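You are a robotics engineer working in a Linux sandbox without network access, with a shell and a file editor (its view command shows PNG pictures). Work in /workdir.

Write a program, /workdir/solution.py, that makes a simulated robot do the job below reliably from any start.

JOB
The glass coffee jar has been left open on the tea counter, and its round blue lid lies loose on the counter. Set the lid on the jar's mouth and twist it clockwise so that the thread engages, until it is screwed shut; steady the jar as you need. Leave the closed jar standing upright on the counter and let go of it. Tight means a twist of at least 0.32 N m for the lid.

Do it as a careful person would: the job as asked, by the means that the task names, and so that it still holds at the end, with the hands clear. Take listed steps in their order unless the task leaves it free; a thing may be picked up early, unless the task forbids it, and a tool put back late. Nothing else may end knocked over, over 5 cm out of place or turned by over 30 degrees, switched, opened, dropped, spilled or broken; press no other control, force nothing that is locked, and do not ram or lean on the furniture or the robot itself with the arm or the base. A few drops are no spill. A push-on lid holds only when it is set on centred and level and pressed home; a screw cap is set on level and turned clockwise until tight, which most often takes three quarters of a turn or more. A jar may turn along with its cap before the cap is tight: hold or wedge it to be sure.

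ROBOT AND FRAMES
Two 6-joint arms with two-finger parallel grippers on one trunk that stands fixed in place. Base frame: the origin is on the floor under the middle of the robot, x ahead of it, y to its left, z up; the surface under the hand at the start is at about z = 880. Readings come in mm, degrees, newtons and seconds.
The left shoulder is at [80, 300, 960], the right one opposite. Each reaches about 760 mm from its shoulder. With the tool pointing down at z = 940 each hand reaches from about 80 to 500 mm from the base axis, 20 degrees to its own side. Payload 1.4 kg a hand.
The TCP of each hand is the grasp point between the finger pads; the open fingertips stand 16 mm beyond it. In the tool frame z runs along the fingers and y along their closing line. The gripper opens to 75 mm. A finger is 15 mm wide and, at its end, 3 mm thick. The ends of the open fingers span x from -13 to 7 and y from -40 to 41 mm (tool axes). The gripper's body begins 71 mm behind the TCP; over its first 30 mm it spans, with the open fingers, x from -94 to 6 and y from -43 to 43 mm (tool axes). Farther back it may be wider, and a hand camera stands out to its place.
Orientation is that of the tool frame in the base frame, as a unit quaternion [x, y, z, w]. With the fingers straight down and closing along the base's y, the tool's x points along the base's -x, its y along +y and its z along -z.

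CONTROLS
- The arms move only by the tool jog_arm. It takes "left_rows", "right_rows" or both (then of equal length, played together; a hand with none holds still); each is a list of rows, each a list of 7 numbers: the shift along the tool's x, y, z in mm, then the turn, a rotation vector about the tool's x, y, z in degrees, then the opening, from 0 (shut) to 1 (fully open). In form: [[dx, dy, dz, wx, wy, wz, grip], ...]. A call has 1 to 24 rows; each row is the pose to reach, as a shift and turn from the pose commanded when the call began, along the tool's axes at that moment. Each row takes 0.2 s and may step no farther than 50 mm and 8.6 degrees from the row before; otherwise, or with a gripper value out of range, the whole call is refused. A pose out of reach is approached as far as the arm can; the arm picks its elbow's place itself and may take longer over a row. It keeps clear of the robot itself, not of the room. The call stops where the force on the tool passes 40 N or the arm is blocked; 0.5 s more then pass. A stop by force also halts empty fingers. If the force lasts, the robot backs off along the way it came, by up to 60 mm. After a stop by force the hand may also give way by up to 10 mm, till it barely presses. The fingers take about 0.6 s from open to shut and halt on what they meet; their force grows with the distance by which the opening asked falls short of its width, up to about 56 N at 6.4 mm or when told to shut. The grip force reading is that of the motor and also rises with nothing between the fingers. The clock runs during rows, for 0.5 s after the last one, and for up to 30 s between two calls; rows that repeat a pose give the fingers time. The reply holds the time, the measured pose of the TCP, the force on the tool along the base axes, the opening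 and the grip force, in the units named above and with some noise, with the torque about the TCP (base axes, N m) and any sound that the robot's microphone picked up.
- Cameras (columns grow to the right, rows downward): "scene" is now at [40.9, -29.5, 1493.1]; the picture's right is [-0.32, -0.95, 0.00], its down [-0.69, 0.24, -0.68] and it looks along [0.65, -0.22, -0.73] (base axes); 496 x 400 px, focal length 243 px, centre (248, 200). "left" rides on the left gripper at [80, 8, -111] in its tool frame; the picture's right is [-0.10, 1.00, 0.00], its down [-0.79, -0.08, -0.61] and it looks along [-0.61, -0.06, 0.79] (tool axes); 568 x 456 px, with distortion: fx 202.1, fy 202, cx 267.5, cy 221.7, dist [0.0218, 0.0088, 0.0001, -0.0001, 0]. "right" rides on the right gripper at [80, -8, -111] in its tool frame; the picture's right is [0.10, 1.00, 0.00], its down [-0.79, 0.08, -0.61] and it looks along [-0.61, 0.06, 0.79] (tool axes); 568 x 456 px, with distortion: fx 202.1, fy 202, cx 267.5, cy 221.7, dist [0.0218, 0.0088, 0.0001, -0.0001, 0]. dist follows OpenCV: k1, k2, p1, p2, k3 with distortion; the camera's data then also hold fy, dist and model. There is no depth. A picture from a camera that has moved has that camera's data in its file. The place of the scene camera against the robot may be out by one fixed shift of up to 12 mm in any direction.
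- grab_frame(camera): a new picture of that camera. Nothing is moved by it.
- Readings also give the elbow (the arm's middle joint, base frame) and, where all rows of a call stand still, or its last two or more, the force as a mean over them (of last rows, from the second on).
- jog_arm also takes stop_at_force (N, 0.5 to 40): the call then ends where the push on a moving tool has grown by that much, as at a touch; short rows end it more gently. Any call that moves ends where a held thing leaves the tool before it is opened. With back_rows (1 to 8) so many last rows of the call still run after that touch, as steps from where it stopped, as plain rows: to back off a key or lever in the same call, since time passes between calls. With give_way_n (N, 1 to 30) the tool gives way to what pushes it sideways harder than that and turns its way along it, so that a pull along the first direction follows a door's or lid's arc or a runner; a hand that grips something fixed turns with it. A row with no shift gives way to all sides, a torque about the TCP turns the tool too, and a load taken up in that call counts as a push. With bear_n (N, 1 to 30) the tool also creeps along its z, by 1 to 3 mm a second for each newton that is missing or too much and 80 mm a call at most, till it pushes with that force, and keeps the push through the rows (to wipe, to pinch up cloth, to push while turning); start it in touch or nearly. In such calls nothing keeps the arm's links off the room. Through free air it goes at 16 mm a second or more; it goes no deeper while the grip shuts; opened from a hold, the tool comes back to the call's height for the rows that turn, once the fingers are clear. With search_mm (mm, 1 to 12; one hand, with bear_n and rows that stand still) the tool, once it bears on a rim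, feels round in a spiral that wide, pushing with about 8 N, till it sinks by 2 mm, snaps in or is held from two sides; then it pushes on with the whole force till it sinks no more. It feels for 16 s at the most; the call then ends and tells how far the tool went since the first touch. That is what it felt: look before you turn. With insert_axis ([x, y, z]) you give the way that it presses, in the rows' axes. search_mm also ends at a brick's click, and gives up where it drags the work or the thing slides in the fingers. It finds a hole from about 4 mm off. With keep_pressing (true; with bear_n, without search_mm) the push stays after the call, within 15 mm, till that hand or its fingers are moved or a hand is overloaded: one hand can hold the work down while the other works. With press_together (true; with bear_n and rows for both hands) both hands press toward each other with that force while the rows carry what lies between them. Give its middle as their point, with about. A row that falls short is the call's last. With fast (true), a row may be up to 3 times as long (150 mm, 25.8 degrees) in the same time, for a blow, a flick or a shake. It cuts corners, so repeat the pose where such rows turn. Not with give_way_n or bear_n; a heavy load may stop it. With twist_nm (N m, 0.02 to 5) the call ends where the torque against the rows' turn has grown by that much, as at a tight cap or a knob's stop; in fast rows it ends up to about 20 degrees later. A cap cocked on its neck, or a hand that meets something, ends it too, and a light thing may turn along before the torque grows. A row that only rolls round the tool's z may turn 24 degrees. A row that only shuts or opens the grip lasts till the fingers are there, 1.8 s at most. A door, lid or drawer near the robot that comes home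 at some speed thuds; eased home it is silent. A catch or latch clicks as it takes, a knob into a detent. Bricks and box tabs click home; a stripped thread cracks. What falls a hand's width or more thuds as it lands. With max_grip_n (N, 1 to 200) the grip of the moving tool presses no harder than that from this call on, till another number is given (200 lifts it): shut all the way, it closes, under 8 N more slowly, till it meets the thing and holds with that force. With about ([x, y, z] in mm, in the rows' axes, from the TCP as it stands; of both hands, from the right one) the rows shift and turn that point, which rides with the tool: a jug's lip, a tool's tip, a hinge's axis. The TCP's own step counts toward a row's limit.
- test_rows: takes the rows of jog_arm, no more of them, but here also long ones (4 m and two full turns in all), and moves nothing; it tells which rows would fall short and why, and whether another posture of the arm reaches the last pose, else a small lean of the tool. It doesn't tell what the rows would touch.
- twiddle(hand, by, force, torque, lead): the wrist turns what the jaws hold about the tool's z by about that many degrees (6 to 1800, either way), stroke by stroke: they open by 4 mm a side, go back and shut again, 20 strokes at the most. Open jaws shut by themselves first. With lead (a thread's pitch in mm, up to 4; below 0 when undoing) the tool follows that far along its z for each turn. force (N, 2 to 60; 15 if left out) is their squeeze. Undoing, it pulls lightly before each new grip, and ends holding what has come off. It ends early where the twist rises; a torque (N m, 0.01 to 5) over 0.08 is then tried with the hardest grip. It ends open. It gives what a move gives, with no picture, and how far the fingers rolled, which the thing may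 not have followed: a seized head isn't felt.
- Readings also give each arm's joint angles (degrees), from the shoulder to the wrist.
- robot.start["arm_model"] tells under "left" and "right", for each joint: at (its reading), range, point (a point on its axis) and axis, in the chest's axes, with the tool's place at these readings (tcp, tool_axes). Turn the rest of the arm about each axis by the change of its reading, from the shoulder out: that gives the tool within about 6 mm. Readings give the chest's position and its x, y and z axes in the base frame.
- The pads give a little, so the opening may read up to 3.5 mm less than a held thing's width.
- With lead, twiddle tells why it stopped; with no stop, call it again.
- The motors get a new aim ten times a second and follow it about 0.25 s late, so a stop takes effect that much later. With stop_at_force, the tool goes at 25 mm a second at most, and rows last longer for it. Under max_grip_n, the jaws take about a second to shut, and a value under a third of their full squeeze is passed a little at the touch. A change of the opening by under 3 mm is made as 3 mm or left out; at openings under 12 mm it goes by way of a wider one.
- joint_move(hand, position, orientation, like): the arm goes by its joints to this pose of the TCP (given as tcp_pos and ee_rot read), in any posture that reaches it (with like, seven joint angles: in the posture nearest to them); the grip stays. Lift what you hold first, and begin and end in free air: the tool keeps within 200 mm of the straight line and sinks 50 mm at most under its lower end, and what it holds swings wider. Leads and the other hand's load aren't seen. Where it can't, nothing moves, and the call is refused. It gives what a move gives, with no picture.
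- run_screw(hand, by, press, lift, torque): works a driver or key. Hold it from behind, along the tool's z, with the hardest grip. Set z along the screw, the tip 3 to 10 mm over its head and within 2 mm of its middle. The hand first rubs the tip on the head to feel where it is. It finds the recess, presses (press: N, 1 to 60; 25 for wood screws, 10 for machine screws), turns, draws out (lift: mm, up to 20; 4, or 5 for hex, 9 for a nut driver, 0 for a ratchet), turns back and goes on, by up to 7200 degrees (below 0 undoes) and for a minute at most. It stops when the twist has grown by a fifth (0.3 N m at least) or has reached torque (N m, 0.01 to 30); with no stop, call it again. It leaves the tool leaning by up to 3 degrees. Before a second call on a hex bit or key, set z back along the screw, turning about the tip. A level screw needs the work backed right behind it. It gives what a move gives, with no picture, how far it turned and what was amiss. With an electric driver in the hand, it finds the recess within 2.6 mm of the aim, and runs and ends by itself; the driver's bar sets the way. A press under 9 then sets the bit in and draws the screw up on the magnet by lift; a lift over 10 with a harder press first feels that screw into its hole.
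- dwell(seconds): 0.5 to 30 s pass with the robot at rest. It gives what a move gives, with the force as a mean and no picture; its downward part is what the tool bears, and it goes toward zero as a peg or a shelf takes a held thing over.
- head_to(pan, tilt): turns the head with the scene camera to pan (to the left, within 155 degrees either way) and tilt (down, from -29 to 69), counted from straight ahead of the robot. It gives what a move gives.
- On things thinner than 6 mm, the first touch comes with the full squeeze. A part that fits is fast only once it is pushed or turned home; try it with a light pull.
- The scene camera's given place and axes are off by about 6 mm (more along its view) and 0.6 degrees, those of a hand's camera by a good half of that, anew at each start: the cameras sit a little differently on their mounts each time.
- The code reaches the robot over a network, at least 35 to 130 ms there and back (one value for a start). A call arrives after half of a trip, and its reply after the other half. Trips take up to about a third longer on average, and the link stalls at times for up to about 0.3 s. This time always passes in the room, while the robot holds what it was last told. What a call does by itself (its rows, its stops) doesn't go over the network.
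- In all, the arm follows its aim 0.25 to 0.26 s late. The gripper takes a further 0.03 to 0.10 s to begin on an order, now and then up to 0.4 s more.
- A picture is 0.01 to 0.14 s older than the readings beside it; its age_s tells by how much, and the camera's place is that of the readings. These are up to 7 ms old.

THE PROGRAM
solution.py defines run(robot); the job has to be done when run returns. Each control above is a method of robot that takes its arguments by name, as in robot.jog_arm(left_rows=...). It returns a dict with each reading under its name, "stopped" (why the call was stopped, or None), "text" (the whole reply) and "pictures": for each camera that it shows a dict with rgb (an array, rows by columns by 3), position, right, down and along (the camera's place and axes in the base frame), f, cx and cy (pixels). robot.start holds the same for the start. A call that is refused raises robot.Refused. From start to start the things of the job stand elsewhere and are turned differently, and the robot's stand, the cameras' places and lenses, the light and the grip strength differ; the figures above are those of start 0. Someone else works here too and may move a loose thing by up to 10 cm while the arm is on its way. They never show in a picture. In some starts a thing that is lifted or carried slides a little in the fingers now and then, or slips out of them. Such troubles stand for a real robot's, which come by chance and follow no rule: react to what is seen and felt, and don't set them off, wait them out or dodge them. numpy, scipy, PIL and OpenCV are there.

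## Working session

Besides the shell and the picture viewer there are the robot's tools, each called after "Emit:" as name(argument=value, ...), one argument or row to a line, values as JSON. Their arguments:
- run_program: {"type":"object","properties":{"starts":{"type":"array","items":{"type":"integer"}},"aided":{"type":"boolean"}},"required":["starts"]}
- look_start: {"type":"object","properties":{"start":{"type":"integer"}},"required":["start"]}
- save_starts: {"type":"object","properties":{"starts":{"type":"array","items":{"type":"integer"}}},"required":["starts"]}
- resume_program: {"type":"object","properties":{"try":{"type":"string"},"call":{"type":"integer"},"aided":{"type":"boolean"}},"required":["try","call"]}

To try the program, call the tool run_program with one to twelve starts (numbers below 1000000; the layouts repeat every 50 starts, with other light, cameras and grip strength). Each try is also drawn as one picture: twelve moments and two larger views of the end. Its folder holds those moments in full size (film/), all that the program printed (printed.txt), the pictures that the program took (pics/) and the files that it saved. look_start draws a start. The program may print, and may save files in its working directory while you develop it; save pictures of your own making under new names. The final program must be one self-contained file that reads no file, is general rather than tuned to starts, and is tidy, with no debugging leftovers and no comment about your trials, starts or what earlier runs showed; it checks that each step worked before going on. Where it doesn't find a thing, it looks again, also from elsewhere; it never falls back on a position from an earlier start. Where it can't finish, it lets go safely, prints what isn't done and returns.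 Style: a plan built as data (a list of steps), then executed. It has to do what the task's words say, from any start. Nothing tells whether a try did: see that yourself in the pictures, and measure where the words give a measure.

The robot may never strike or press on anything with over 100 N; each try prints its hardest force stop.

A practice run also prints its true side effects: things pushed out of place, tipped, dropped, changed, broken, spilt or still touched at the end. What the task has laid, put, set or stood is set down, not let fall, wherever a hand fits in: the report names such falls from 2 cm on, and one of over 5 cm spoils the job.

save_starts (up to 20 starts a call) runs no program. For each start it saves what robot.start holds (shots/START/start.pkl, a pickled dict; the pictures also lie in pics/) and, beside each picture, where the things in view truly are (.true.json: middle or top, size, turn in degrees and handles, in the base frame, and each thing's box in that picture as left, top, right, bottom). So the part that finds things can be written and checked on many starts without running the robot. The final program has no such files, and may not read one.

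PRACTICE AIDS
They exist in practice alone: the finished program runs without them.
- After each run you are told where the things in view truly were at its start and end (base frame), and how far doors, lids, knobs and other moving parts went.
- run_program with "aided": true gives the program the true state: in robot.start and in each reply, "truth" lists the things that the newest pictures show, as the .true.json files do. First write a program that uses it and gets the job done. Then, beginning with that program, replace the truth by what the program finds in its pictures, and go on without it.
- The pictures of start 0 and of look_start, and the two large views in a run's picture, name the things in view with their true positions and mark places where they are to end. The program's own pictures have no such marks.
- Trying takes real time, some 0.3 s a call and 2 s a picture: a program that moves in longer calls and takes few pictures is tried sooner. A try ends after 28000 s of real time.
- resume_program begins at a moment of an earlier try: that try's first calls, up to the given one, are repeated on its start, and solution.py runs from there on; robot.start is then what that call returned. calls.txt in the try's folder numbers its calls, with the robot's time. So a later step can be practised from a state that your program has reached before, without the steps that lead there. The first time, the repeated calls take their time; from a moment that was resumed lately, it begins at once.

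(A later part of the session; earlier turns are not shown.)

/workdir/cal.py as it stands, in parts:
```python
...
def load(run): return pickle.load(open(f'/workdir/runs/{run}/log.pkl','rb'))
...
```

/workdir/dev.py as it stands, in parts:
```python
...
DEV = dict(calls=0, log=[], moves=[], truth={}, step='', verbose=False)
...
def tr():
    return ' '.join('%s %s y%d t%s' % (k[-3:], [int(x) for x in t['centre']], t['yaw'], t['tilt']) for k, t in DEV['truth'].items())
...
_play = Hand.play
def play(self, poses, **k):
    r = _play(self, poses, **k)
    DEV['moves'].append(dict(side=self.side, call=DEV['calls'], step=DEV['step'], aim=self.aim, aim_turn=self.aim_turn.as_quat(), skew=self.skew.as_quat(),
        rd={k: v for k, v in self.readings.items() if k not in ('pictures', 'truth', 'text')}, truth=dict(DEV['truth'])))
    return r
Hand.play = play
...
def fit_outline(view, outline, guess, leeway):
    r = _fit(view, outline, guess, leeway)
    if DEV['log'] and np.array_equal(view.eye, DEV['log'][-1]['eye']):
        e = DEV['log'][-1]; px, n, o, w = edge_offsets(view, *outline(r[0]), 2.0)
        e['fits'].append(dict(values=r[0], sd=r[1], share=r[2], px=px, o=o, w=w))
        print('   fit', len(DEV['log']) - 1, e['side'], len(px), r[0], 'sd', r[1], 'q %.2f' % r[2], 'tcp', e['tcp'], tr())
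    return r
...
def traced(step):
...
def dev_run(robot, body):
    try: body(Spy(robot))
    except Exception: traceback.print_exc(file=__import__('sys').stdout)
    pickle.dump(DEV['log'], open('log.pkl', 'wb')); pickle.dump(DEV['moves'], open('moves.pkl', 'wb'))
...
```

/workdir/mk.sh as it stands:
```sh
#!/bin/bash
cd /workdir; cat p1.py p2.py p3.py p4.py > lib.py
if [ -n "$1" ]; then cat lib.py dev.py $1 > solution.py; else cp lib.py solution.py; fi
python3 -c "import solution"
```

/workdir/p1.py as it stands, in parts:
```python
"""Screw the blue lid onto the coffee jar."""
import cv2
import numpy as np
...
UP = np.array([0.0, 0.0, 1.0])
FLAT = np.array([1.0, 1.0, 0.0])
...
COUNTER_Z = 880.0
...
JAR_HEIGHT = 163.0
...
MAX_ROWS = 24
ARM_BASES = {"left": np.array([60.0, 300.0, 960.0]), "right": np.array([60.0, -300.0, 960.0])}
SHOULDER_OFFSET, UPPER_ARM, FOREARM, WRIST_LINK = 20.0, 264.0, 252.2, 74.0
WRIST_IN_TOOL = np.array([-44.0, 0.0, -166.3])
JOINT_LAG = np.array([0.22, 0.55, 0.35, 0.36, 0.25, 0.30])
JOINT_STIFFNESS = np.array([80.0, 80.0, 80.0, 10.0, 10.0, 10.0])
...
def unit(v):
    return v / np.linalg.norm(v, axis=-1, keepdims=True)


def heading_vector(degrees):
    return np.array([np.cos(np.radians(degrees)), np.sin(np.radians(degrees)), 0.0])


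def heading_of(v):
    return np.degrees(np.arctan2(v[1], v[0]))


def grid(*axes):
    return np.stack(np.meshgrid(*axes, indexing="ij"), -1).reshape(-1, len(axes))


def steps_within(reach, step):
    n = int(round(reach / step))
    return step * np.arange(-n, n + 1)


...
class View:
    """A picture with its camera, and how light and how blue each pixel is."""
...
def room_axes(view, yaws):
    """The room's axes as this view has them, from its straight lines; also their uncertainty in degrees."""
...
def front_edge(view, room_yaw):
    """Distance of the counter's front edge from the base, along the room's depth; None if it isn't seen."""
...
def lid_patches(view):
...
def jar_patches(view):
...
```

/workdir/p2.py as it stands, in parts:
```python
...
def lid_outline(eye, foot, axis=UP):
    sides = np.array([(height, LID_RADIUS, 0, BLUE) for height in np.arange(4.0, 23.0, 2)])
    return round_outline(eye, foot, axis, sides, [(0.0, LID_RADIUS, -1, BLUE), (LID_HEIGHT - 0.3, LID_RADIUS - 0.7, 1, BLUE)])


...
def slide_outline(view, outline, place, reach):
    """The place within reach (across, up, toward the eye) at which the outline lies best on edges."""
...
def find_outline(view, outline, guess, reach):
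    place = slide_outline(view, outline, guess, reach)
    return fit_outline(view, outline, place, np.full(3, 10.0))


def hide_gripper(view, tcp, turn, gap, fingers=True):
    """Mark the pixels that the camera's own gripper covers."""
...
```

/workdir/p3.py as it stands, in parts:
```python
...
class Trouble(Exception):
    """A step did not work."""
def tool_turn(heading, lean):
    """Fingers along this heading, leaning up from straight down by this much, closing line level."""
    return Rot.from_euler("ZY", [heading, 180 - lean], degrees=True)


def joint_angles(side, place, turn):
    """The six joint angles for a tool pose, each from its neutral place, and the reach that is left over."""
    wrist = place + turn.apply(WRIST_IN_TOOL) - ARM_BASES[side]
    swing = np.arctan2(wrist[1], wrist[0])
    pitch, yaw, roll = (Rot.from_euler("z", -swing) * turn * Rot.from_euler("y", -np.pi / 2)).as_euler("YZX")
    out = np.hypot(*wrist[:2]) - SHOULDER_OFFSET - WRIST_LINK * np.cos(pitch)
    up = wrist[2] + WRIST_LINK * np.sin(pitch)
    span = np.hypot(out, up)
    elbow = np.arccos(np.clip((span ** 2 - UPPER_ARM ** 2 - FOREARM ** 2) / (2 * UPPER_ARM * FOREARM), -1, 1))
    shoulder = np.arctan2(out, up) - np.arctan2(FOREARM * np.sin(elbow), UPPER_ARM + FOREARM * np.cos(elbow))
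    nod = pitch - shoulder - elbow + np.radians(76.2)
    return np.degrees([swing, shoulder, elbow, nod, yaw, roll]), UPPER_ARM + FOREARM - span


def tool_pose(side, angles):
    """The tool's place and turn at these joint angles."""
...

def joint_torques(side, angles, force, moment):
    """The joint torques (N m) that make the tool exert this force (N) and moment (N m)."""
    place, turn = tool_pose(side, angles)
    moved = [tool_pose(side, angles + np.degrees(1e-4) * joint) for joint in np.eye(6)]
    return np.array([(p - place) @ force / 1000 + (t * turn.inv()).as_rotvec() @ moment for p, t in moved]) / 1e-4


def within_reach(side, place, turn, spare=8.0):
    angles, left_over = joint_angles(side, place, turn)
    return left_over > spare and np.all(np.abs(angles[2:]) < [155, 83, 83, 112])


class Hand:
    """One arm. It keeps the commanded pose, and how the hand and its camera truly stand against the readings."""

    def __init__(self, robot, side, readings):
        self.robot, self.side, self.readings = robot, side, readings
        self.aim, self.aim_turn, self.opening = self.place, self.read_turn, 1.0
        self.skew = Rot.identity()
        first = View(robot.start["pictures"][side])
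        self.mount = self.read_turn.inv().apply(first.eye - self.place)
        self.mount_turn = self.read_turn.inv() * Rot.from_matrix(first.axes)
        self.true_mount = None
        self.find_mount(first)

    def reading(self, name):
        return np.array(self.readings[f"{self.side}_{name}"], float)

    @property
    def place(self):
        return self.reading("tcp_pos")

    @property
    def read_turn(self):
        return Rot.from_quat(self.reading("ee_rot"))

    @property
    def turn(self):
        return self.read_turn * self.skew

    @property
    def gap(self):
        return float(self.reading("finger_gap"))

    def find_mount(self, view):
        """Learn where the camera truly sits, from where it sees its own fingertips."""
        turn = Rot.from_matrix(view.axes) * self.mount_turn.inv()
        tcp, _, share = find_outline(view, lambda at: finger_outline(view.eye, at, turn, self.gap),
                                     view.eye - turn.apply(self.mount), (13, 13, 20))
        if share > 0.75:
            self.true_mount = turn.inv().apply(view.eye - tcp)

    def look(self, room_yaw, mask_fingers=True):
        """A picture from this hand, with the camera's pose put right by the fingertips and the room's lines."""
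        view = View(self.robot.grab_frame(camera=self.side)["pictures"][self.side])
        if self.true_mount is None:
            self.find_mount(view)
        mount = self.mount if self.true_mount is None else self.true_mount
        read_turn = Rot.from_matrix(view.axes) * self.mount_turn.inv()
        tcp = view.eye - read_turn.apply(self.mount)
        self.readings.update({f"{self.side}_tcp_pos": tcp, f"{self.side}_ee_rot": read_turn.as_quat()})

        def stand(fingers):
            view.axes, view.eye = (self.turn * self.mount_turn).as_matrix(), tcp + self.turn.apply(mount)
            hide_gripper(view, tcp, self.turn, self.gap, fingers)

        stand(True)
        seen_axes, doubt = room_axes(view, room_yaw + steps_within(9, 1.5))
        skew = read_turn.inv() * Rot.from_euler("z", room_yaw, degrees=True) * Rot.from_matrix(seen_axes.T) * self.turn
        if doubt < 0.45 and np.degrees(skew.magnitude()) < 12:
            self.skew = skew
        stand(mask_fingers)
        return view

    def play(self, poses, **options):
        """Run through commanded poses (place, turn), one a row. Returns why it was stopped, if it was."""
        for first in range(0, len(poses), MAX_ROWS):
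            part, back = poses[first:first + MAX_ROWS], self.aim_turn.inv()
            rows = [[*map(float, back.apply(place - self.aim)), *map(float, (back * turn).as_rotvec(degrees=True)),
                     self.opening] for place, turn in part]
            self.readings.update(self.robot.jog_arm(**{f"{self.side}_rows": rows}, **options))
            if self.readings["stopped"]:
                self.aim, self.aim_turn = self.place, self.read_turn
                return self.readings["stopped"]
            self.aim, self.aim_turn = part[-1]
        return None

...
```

```bash
cd /workdir && cat > t19.py <<'E'
from cal import *
import json,glob
for s in range(40):
    T={}
    for f in glob.glob(f'shots/{s}/pics/*.true.json'):
        j=json.load(open(f))
        for t in (j if isinstance(j,list) else j.get('things',[])): T[t['name']]=t
    st=pickle.load(open(f'shots/{s}/start.pkl','rb')); view=View(st['pictures']['scene'])
    axes,d=room_axes(view,steps_within(30,1.5)); yaw=heading_of(axes[:,0])
    view.axes=Rot.from_euler("z",yaw,degrees=True).as_matrix()@axes.T@view.axes
    edge=front_edge(view,yaw); a=heading_vector(yaw); b=heading_vector(yaw+90)
    dr=T.get('tea counter drawer 1'); 
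    if s==0: print(dr)
    ref=np.array(dr['centre'])@a if dr else np.nan
    print(s,'edge',edge,'drawer-edge %.0f'%(ref-edge),'jar-drawer %.0f'%(np.array(T['coffee jar']['centre'])@a-ref),'lid-drawer %.0f'%(np.array(T['lid']['centre'])@a-ref),'apart %.0f'%((np.array(T['lid']['centre'])-T['coffee jar']['centre'])@b))
E
python3 t19.py
```

```text
{'name': 'tea counter drawer 1', 'centre': [664.0, -167.0, 710.0], 'handles': [[446.0, -141.0, 752.0]], 'moves': 'slides', 'axis': [-0.99, 0.12, 0.0], 'now': 0.0, 'shut_open': [0.0, 391.0], 'box': [-41, 211, 199, 295]}
0 edge 493.0 drawer-edge 186 jar-drawer -123 lid-drawer -96 apart 115
1 edge 533.0 drawer-edge 198 jar-drawer -141 lid-drawer -95 apart 119
2 edge 532.0 drawer-edge 194 jar-drawer -138 lid-drawer -96 apart 280
3 edge 505.0 drawer-edge 182 jar-drawer -129 lid-drawer -96 apart 120
4 edge 501.0 drawer-edge 194 jar-drawer -134 lid-drawer -97 apart 279
5 edge 539.0 drawer-edge 189 jar-drawer -128 lid-drawer -95 apart 147
6 edge 453.0 drawer-edge 195 jar-drawer -150 lid-drawer -95 apart 158
7 edge 477.0 drawer-edge 190 jar-drawer -139 lid-drawer -93 apart 165
8 edge 488.0 drawer-edge 199 jar-drawer -155 lid-drawer -95 apart 293
9 edge 480.0 drawer-edge 190 jar-drawer -111 lid-drawer -96 apart 253
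10 edge 530.0 drawer-edge 184 jar-drawer -120 lid-drawer -96 apart 206
11 edge 555.0 drawer-edge nan jar-drawer nan lid-drawer nan apart 293
12 edge 487.0 drawer-edge 196 jar-drawer -119 lid-drawer -95 apart 97
13 edge 456.0 drawer-edge 195 jar-drawer -112 lid-drawer -96 apart 136
14 edge 541.0 drawer-edge nan jar-drawer nan lid-drawer nan apart 155
15 edge 465.0 drawer-edge 190 jar-drawer -112 lid-drawer -95 apart 183
16 edge 479.0 drawer-edge 194 jar-drawer -169 lid-drawer -97 apart 121
17 edge 537.0 drawer-edge 184 jar-drawer -159 lid-drawer -99 apart 303
18 edge 488.0 drawer-edge 189 jar-drawer -141 lid-drawer -94 apart 176
19 edge 514.0 drawer-edge 187 jar-drawer -142 lid-drawer -95 apart 265
20 edge 520.0 drawer-edge nan jar-drawer nan lid-drawer nan apart 130
21 edge 545.0 drawer-edge 193 jar-drawer -158 lid-drawer -95 apart 111
22 edge 471.0 drawer-edge 191 jar-drawer -163 lid-drawer -96 apart 115
23 edge 514.0 drawer-edge nan jar-drawer nan lid-drawer nan apart 198
24 edge 513.0 drawer-edge 184 jar-drawer -129 lid-drawer -96 apart 115
25 edge 490.0 drawer-edge 199 jar-drawer -160 lid-drawer -95 apart 218
26 edge 527.0 drawer-edge 182 jar-drawer -133 lid-drawer -94 apart 193
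27 edge 467.0 drawer-edge 196 jar-drawer -118 lid-drawer -97 apart 106
28 edge 495.0 drawer-edge 193 jar-drawer -134 lid-drawer -95 apart 204
29 edge 476.0 drawer-edge 182 jar-drawer -123 lid-drawer -95 apart 307
30 edge 471.0 drawer-edge 190 jar-drawer -125 lid-drawer -96 apart 232
31 edge 487.0 drawer-edge 198 jar-drawer -128 lid-drawer -95 apart 193
32 edge 516.0 drawer-edge 195 jar-drawer -115 lid-drawer -97 apart 137
33 edge 537.0 drawer-edge 188 jar-drawer -117 lid-drawer -92 apart 283
34 edge 527.0 drawer-edge 192 jar-drawer -140 lid-drawer -96 apart 194
35 edge 534.0 drawer-edge 185 jar-drawer -139 lid-drawer -97 apart 126
36 edge 468.0 drawer-edge 188 jar-drawer -162 lid-drawer -97 apart 210
37 edge 546.0 drawer-edge 184 jar-drawer -168 lid-drawer -95 apart 226
38 edge 506.0 drawer-edge 193 jar-drawer -141 lid-drawer -96 apart 162
39 edge 466.0 drawer-edge 191 jar-drawer -157 lid-drawer -93 apart 92
```

```bash
cd /workdir && cp p3.py p3_old.py && cp p4.py p4_old.py && python3 - <<'E'
s=open('p3.py').read()
i=s.index('def within_reach')
head=s[:i]
head=head.replace("""    elbow = np.arccos(np.clip((span ** 2 - UPPER_ARM ** 2 - FOREARM ** 2) / (2 * UPPER_ARM * FOREARM), -1, 1))
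""","""    elbow = np.arccos(np.clip((span ** 2 - UPPER_ARM ** 2 - FOREARM ** 2) / (2 * UPPER_ARM * FOREARM), -1, 0.95))
""")
head+='''def within_reach(side, place, turn, spare=8.0):
    angles, left_over = joint_angles(side, place, turn)
    return left_over > spare and np.all(np.abs(angles[2:]) < [155, 83, 83, 112])


def straight(start, end, step):
    """Poses (place, turn) from after start up to end, step mm and half as many degrees apart at the most."""
    shift, rotation = end[0] - start[0], (end[1] * start[1].inv()).as_rotvec(degrees=True)
    count = 1 + int(max(np.linalg.norm(shift) / step, np.linalg.norm(rotation) / min(7.0, step / 2)))
    return [(start[0] + share * shift, Rot.from_rotvec(share * rotation, degrees=True) * start[1])
            for share in np.arange(1, count + 1) / count]


class Hand:
    """One arm. It keeps its commanded pose, how its joints lag, and how hand and camera truly stand."""

    def __init__(self, robot, side, readings):
        self.robot, self.side, self.readings = robot, side, readings
        self.aim, self.opening = (self.place, self.read_turn), 1.0
        self.lags = np.array([-JOINT_LAG, JOINT_LAG])  # of each joint, going backward and going forward
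        self.push = 0.0  # the downward force that the command allows for
        self.skew = Rot.identity()  # from the orientation that is read to the true one
        first = View(robot.start["pictures"][side])
        self.mount = self.read_turn.inv().apply(first.eye - self.place)
        self.mount_turn = self.read_turn.inv() * Rot.from_matrix(first.axes)
        self.true_mount = None
        self.find_mount(first)

    def reading(self, name):
        return np.array(self.readings[f"{self.side}_{name}"], float)

    @property
    def place(self):
        return self.reading("tcp_pos")

    @property
    def read_turn(self):
        return Rot.from_quat(self.reading("ee_rot"))

    @property
    def turn(self):
        return self.read_turn * self.skew

    @property
    def ahead(self):
        return unit(self.turn.apply(UP) * FLAT)

    @property
    def angles(self):
        return joint_angles(self.side, self.place, self.read_turn)[0]

    @property
    def gap(self):
        return float(self.reading("finger_gap"))

'''
j=s.index('    def find_mount'); k=s.index('    def play')
head+=s[j:k]
head+='''    def play(self, commands, **options):
        """Run through commanded poses, one a row."""
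        for first in range(0, len(commands), MAX_ROWS):
            part, back = commands[first:first + MAX_ROWS], self.aim[1].inv()
            rows = [[*map(float, back.apply(place - self.aim[0])), *map(float, (back * turn).as_rotvec(degrees=True)),
                     self.opening] for place, turn in part]
            self.readings.update(self.robot.jog_arm(**{f"{self.side}_rows": rows}, **options))
            if self.readings["stopped"]:
                self.aim, self.push = (self.place, self.read_turn), 0.0
                raise Trouble(self.readings["stopped"])
            self.aim = part[-1]

    def strain(self, angles, push):
        return np.degrees(joint_torques(self.side, angles, -push * UP) / JOINT_STIFFNESS) if push else 0.0

    def follow(self, poses, push=None, free=False):
        """Run through true poses, each joint commanded beyond them by its lag and for a push downward.

        After a move through free air, what the joints have missed corrects their lags.
        """
        last = self.angles
        lag = joint_angles(self.side, *self.aim)[0] - last - self.strain(last, self.push)
        forward = np.clip((lag - self.lags[0]) / (self.lags[1] - self.lags[0]), 0, 1)
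        pushes = np.linspace(self.push, self.push if push is None else push, len(poses) + 1)[1:]
        commands = [self.aim]
        for (place, turn), self.push in zip(poses, pushes):
            angles = joint_angles(self.side, place, turn * self.skew.inv())[0]
            forward, last = np.clip(forward + (angles - last) / 0.1, 0, 1), angles
            lag = self.lags[0] + forward * (self.lags[1] - self.lags[0])
            commands += straight(commands[-1], tool_pose(self.side, angles + lag + self.strain(angles, self.push)), 45.0)
        self.play(commands[1:])
        if free:
            self.lags += np.clip(last - self.angles, -1, 1) * np.array([0.8 - 0.45 * forward, 0.35 + 0.45 * forward])
            middle, half = self.lags.mean(0), np.clip(np.diff(self.lags, axis=0)[0] / 2, 0.3 * JOINT_LAG, 2.5 * JOINT_LAG)
            self.lags = np.array([middle - half, middle + half])

    def move(self, place, turn=None, step=20.0, push=None, free=True):
        goal = place, self.turn if turn is None else turn
        self.follow(straight((self.place, self.turn), goal, step), push, free)

    def settle(self, place, turn, within=1.2, step=8.0, tries=5):
        """Move to a pose, again and again till it is reached within so many mm."""
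        for _ in range(tries):
            if max(np.linalg.norm(place - self.place), 1.4 * np.degrees((turn * self.turn.inv()).magnitude())) < within:
                return
            self.move(place, turn, step)

    def grip(self, opening):
        self.opening = opening
        self.play([self.aim] * 2)
'''
head=head.replace('''def joint_torques(side, angles, force, moment):
    """The joint torques (N m) that make the tool exert this force (N) and moment (N m)."""
    place, turn = tool_pose(side, angles)
    moved = [tool_pose(side, angles + np.degrees(1e-4) * joint) for joint in np.eye(6)]
    return np.array([(p - place) @ force / 1000 + (t * turn.inv()).as_rotvec() @ moment for p, t in moved]) / 1e-4
''','''def joint_torques(side, angles, force):
    """The joint torques (N m) that make the tool exert this force (N)."""
    place = tool_pose(side, angles)[0]
    return np.array([tool_pose(side, angles + np.degrees(1e-3) * joint)[0] - place for joint in np.eye(6)]) @ force
''')
head=head.replace("def look(self, room_yaw, mask_fingers=True):","def look(self, room_yaw):").replace("def stand(fingers):","def stand():").replace("self.gap, fingers)","self.gap)").replace("stand(True)","stand()").replace("stand(mask_fingers)","stand()")
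open('p3.py','w').write(head)
s=open('p1.py').read()
s=s.replace("JOINT_LAG = np.array([0.22, 0.55, 0.35, 0.36, 0.25, 0.30])","JOINT_LAG = np.array([0.18, 0.55, 0.45, 0.36, 0.2, 0.25])")
open('p1.py','w').write(s)
E
cat > p4.py <<'E'


# ---------------------------------------------------------------- the job

PARKED = {"left": np.array([330.0, 330.0, 1060.0]), "right": np.array([330.0, -330.0, 1060.0])}
HEAD_POSES = [(-3, 50), (-22, 44), (20, 44)]
# The three grips: lean of the fingers, height over the thing's foot, how far short of its axis, and the opening.
Grip = namedtuple("Grip", "lean height short gaps")
NECK_GRIP = Grip(62.0, 152.0, 0.0, (54.0, 62.0))
WAIST_GRIP = Grip(90.0, 60.5, 7.0, (66.0, 73.2))
LID_GRIP = Grip(52.0, 18.5, 4.0, (61.0, 67.0))
WAIST_HEADING = 25.0
JAR_WEIGHT = 4.5
CARRY_HEIGHT = 10.0
# The jar is closed at a spot where the right camera clears the counter's edge and the left hand can swing round it.
SPOT_FROM_EDGE, SPOT_FROM_LEFT_ARM = 58.0, 545.0
ROOM_FOR_LID = 150.0
# The lid's way onto the mouth: (ahead of the mouth's middle, above the rim, far side raised by, push downward).
HOOK_PATH = [(-5, 10, 12, 0.0), (-5, 0, 12, 0.0), (-5, -1, 12, 1.5), (2, -4, 12, 1.5), (1, -6, 0, 1.5), (0, -10, 0, 2.0)]
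TIGHT_TWIST = 0.5
ROUNDS = 6


def grip_pose(grip, foot, heading, back=0.0, above=0.0):
    return foot + (grip.height + above) * UP - (grip.short + back) * heading_vector(heading), tool_turn(heading, grip.lean)


class Job:
    def __init__(self, robot):
        self.robot, self.readings = robot, dict(robot.start)
        self.left, self.right = (Hand(robot, side, self.readings) for side in ("left", "right"))
        self.room_yaw = self.edge = self.spot = None
        self.jar = self.lid = None  # their feet, as the head sees them
        self.lid_on_jar = self.tight = False
        self.neck_pose = self.waist_pose = self.lid_rest = self.cap = None

    # ---- finding things

    def on_counter(self, depth, sideways):
        return (np.multiply.outer(self.edge + depth, heading_vector(self.room_yaw))
                + np.multiply.outer(sideways, self.leftward) + COUNTER_Z * UP)

    @property
    def leftward(self):
        return heading_vector(self.room_yaw + 90)

    def park(self, hand):
        hand.move(PARKED[hand.side], tool_turn(0, 45), step=25.0)

    def clear_the_view(self):
        for hand in (self.left, self.right):
            if hand.place[2] < COUNTER_Z + 40:
                hand.move(hand.place + [-50, 0, 60])
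            self.park(hand)

    def counter_views(self):
        """Pictures of the counter from one place after another."""
        for pan, tilt in HEAD_POSES:
            self.readings.update(self.robot.head_to(pan=pan, tilt=tilt))
            view = View(self.robot.grab_frame(camera="scene")["pictures"]["scene"])
            axes, doubt = room_axes(view, steps_within(30, 1.5))
            if doubt > 0.5:
                continue
            if self.edge is None:
                self.room_yaw = heading_of(axes[:, 0])
            view.axes = Rot.from_euler("z", self.room_yaw, degrees=True).as_matrix() @ axes.T @ view.axes
            self.edge = self.edge or front_edge(view, self.room_yaw)
            if self.edge:
                yield view
        for hand, heading in ((self.left, -40), (self.right, 40)) if self.edge else ():
            hand.move(PARKED[hand.side], tool_turn(heading, 30))
            view = hand.look(self.room_yaw)
            self.park(hand)
            yield view

    def survey(self):
        self.jar = self.lid = None
        for view in self.counter_views():
            places = self.on_counter(*grid(np.arange(10, 330, 6), np.arange(-420, 400, 6)).T)
            if self.jar is None:
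                place, score = search_counter(view, jar_patches(view), places)
                if score < 0.5:
                    continue
                self.jar = place
            on_jar = self.jar + grid(steps_within(12, 4), steps_within(12, 4), [145.0, 160.0])
            place, score = search_counter(view, lid_patches(view), np.vstack([places, on_jar]))
            if score > 0.6:
                self.lid, self.lid_on_jar = place, place[2] > COUNTER_Z
                spots = self.on_counter(SPOT_FROM_EDGE, np.arange(-20.0, 80.0))
                self.spot = spots[np.abs(np.linalg.norm(spots - ARM_BASES["left"], axis=1) - SPOT_FROM_LEFT_ARM).argmin()]
                return
        raise Trouble("no jar is seen standing on the counter" if self.jar is None else "the lid is not seen")

    def see(self, view, outline, guess, reach, least):
        place, _, share = find_outline(view, lambda at: outline(view.eye, at), guess, reach)
        if share < least:
            raise Trouble("it is not where it was seen before")
        return place

    def approach(self, hand, outline, grip, foot, heading, stations, least):
        """Go through stations (back from the grip, above it), looking anew at each. Returns the thing's foot."""
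        for number, station in enumerate(stations):
            hand.move(*grip_pose(grip, foot, heading, *station), step=12.0 if number else 20.0)
            foot = self.see(hand.look(self.room_yaw), outline, foot, (10, 10, 15) if number else (32, 25, 40), least)
        return foot

    def take(self, hand, grip):
        hand.grip(0.0)
        self.check_hold(hand, grip)

    def check_hold(self, hand, grip):
        if not grip.gaps[0] < hand.gap < grip.gaps[1]:
            raise Trouble(f"the {hand.side} hand has no proper hold, at an opening of {hand.gap} mm")

    # ---- the jar

    def take_neck(self):
        hand, heading = self.right, heading_of(self.jar - ARM_BASES["right"])
        foot = self.approach(hand, jar_outline, NECK_GRIP, self.jar, heading, [(130, 0), (60, 0)], 0.25)
        self.neck_pose = grip_pose(NECK_GRIP, foot, heading)
        hand.settle(*self.neck_pose, within=1.5)
        self.take(hand, NECK_GRIP)

    def carry_jar(self, goal):
        hand, (start, turn) = self.right, self.neck_pose
        end = start + goal - self.jar
        end_turn = tool_turn(heading_of(end - ARM_BASES["right"]), NECK_GRIP.lean)
        hand.move(start + CARRY_HEIGHT * UP, turn, step=2.0, push=-JAR_WEIGHT)
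        hand.settle(start + CARRY_HEIGHT * UP, turn, within=4.0)
        hand.move(end + CARRY_HEIGHT * UP, end_turn, step=12.0)
        hand.settle(end + CARRY_HEIGHT * UP, end_turn, within=4.0)
        hand.move(end, end_turn, step=2.5, free=False)
        hand.follow([(end, end_turn)] * 5, push=0.0)
        self.jar, self.neck_pose = goal, (end, end_turn)
        self.check_hold(hand, NECK_GRIP)

    def make_room_for_lid(self):
        lacking = ROOM_FOR_LID - (self.lid - self.jar) @ self.leftward
        if lacking > 0:
            self.carry_jar(self.jar - (lacking + 10) * self.leftward)

    def bring_jar(self):
        self.carry_jar(self.spot)
        self.jar_by_right = self.right.place - NECK_GRIP.height * UP
        self.leave_neck()

    def leave_neck(self):
        hand = self.right
        hand.grip(1.0)
        hand.move(hand.place * FLAT + self.neck_pose[0] * UP - 100 * hand.ahead, step=12.0)
        self.neck_pose = None

    def take_waist(self):
        hand, heading = self.right, self.room_yaw + WAIST_HEADING
        foot = self.approach(hand, jar_outline, WAIST_GRIP, self.jar_by_right, heading, [(95, 90), (70, 65)], 0.25)
        hand.settle(*grip_pose(WAIST_GRIP, foot, heading, 55), within=2.0)
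        hand.settle(*grip_pose(WAIST_GRIP, foot, heading, 30), within=1.0)
        self.waist_pose = grip_pose(WAIST_GRIP, foot, heading)
        hand.move(*self.waist_pose, step=4.0, free=False)
        self.take(hand, WAIST_GRIP)

    def leave_waist(self):
        hand, (place, turn) = self.right, self.waist_pose
        hand.grip(1.0)
        place = hand.place * FLAT + place * UP
        hand.move(place, turn, free=False)
        hand.move(place - 60 * hand.ahead, turn, step=6.0)
        self.waist_pose = None
        hand.move(place - 110 * hand.ahead + 60 * UP, turn)

    # ---- the lid

    def take_lid(self):
        hand, heading = self.left, heading_of(self.lid - ARM_BASES["left"])
        hand.move(*grip_pose(LID_GRIP, self.lid, heading, 90, 90), step=25.0)
        foot = self.approach(hand, lid_outline, LID_GRIP, self.lid, heading, [(66, 52), (26, 26), (8, 6)], 0.5)
        self.lid_rest = grip_pose(LID_GRIP, foot, heading)
        hand.settle(*self.lid_rest)
        self.take(hand, LID_GRIP)

    def carry_lid_aside(self):
        hand, (start, turn) = self.left, self.lid_rest
        end = self.on_counter(90, self.spot @ self.leftward + 190) * FLAT + start * UP
        hand.move(start + CARRY_HEIGHT * UP, turn, step=5.0)
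        self.lid_rest = end, tool_turn(heading_of(end - ARM_BASES["left"]), LID_GRIP.lean)
        hand.move(end + CARRY_HEIGHT * UP, self.lid_rest[1], step=15.0)
        self.check_hold(hand, LID_GRIP)

    def see_held_lid(self, view):
        """The held lid's foot and axis in tool axes."""
        hand, level = self.left, tool_turn(0, LID_GRIP.lean).inv()
        hide_gripper(view, hand.place, hand.turn, hand.gap, fingers=False)

        def axis(tilts):
            return (hand.turn * level).apply(unit(np.r_[np.radians(tilts), 1.0]))

        guess = hand.place + (hand.turn * level).apply([LID_GRIP.short, 0, -LID_GRIP.height])
        foot = slide_outline(view, lambda at: lid_outline(view.eye, at, axis([0, 0])), guess, (5, 10, 10))
        values, _, share = fit_outline(view, lambda v: lid_outline(view.eye, v[:3], axis(v[3:])),
                                       np.r_[foot, 0, 0], np.array([10, 10, 10, 3.0, 1.5]))
        hide_gripper(view, hand.place, hand.turn, hand.gap)
        if share < 0.6:
            raise Trouble("the lid has shifted in the fingers")
        return hand.turn.inv().apply(values[:3] - hand.place), hand.turn.inv().apply(axis(values[3:]))

    def hover_lid(self, foot, reach):
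        """Bring the held lid just over the mouth. Returns the jar's foot, and the lid's foot and level turn."""
        hand = self.left
        for _ in range(6):
            view = hand.look(self.room_yaw)
            held, axis = self.see_held_lid(view)
            foot, reach = self.see(view, jar_outline, foot, reach, 0.15), (8, 8, 10)
            turn = tool_turn(heading_of(foot - ARM_BASES["left"]), LID_GRIP.lean)
            turn = Rot.from_rotvec(np.cross(turn.apply(axis), UP)) * turn
            miss = foot + (JAR_HEIGHT + 12) * UP - hand.place - hand.turn.apply(held)
            if abs(miss @ np.cross(UP, hand.ahead)) < 0.8 and np.linalg.norm(miss) < 4:
                break
            hand.settle(foot + (JAR_HEIGHT + 12) * UP - turn.apply(held), turn, within=0.7, tries=2)
        return foot, held, turn

    def seat_lid(self):
        hand, heading = self.left, heading_of(self.spot - ARM_BASES["left"])
        self.check_hold(hand, LID_GRIP)
        near, turn = grip_pose(LID_GRIP, self.spot, heading, 45, JAR_HEIGHT + 30)
        hand.move(near + 110 * self.leftward, turn)
        hand.move(near, turn)
        foot, reach = self.spot, (32, 25, 40)
        for _ in range(5):
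            foot, held, turn = self.hover_lid(foot, reach)
            ahead, rim, reach = heading_vector(hand.angles[0]), foot + JAR_HEIGHT * UP, (8, 8, 10)
            for forward, height, tilt, push in HOOK_PATH:
                tilted = Rot.from_rotvec(tilt * np.cross(ahead, UP), degrees=True) * turn
                hand.move(rim + forward * ahead + height * UP - tilted.apply(held), tilted, 2.5, push, free=height > 5)
            self.cap = hand.place + hand.turn.apply(held)
            if self.cap[2] < rim[2] - 8:
                self.lid_on_jar, self.lid_rest = True, None
                return
            hand.move(rim + 12 * UP - turn.apply(held), turn, 4.0, push=0.0)
        raise Trouble("the lid does not go onto the mouth")

    def swing_range(self):
        """The left hand's headings round the lid, in the order of a clockwise stroke."""
        radial = heading_of(self.cap - ARM_BASES["left"])
        headings = np.arange(min(radial + 35, self.room_yaw + WAIST_HEADING - 22), radial - 35, -1.0)
        poses = [grip_pose(LID_GRIP, self.cap, heading) for heading in headings]
        free = [within_reach("left", place, turn * self.left.skew.inv(), 20.0) for place, turn in poses]
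        return headings[free | (np.abs(headings - radial) < 12)][[0, -1]]

    def swing(self, start, end, push):
        headings = np.linspace(start, end, 2 + int(abs(end - start) / 4))[1:]
        self.left.follow([grip_pose(LID_GRIP, self.cap, heading) for heading in [*headings, end]], push)

    def stroke(self, start, end, push):
        """Turn the lid clockwise. Returns how far, and whether the twist has become tight."""
        heading, step = start, 4.0
        while heading > end:
            self.swing(heading, max(heading - step, end), push)
            heading = max(heading - step, end)
            twist = (self.left.reading("moment")[2] - self.right.reading("moment")[2]) / 2
            if twist > TIGHT_TWIST:
                return start - heading, True
            step = 4.0 if twist > 0.2 else min(2 * step, 11.0)
        return start - end, False

    def regrip(self, heading):
        hand = self.left
        hand.follow([(hand.place, hand.turn)] * 2, push=0.0)
        hand.grip(1.0)
        self.swing(heading_of(hand.ahead), heading, 0.0)
        self.take(hand, LID_GRIP)

    def screw_lid(self):
        hand, (first, last) = self.left, self.swing_range()
        height = hand.place[2]
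        turned, tight = self.stroke(heading_of(hand.ahead), last, 2.0)
        self.cap = self.cap + (hand.place[2] - height) * UP
        while turned < 900:
            self.regrip(first)
            more, again = self.stroke(first, last, 1.0)
            if tight and again and more < 25:
                self.tight = True
                self.regrip((first + last) / 2)
                return
            turned, tight = turned + more, again
        raise Trouble("the lid turns without getting tight")

    def leave_cap(self):
        hand = self.left
        hand.follow([(hand.place, hand.turn)] * 2, push=0.0)
        hand.grip(1.0)
        hand.move(hand.place - 70 * hand.ahead + 25 * UP, step=10.0)
        self.cap = None

    def let_go(self):
        self.leave_waist()
        self.park(self.right)
        self.leave_cap()
        self.park(self.left)

    def inspect(self):
        self.survey()
        if not self.lid_on_jar:
            raise Trouble("the lid is not on the jar")


PLAN = [Job.clear_the_view, Job.survey, Job.take_neck, Job.make_room_for_lid, Job.take_lid, Job.carry_lid_aside,
        Job.bring_jar, Job.take_waist, Job.seat_lid, Job.screw_lid, Job.let_go, Job.inspect]


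def run(robot):
    job = Job(robot)
    for step in PLAN:
        step(job)
E
sed -i 's/^import cv2$/from collections import namedtuple\n\nimport cv2/' p1.py
python3 - <<'E'
s=open('/workdir/dev.py').read()
s=s.replace("""    r = _play(self, poses, **k)
    DEV['moves'].append(dict(side=self.side, call=DEV['calls'], step=DEV['step'], aim=self.aim, aim_turn=self.aim_turn.as_quat(), skew=self.skew.as_quat(),
        rd={k: v for k, v in self.readings.items() if k not in ('pictures', 'truth', 'text')}, truth=dict(DEV['truth'])))
    return r""","""    try: return _play(self, poses, **k)
    finally: DEV['moves'].append(dict(side=self.side, call=DEV['calls'], step=DEV['step'], aim=self.aim[0], aim_turn=self.aim[1].as_quat(), skew=self.skew.as_quat(), push=self.push, lags=self.lags.copy(),
        rd={k: v for k, v in self.readings.items() if k not in ('pictures', 'truth', 'text')}, truth=dict(DEV['truth'])))
_follow = Hand.follow
def follow(self, poses, push=None, free=False):
    _follow(self, poses, push, free)
    p, t = poses[-1]; a = self.ahead; B = np.array([a, np.cross(UP, a), UP]); rd = self.readings
    print('   mv', DEV['calls'], self.side[0], len(poses), 'F' if free else 'c', 'p%.1f' % self.push, self.place, 'h%.0f' % heading_of(a), 'err', B @ (self.place - p), '%.1f' % np.degrees((t * self.turn.inv()).magnitude()),
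          'Mz', rd['left_moment'][2], rd['right_moment'][2], 'g', rd['left_finger_gap'], rd['right_finger_gap'], tr())
Hand.follow = follow
_search = search_counter
def search_counter(view, patches, places):
    r = _search(view, patches, places); print('   search', r[0], '%.2f' % r[1]); return r""")
open('/workdir/dev.py','w').write(s)
E
cat > x3.py <<'E'
def body(robot):
    job=Job(robot)
    for s in PLAN:
        traced(s)(job)
def run(robot): dev_run(robot,body)
E
./mk.sh x3.py
```

```text
(no output)
```

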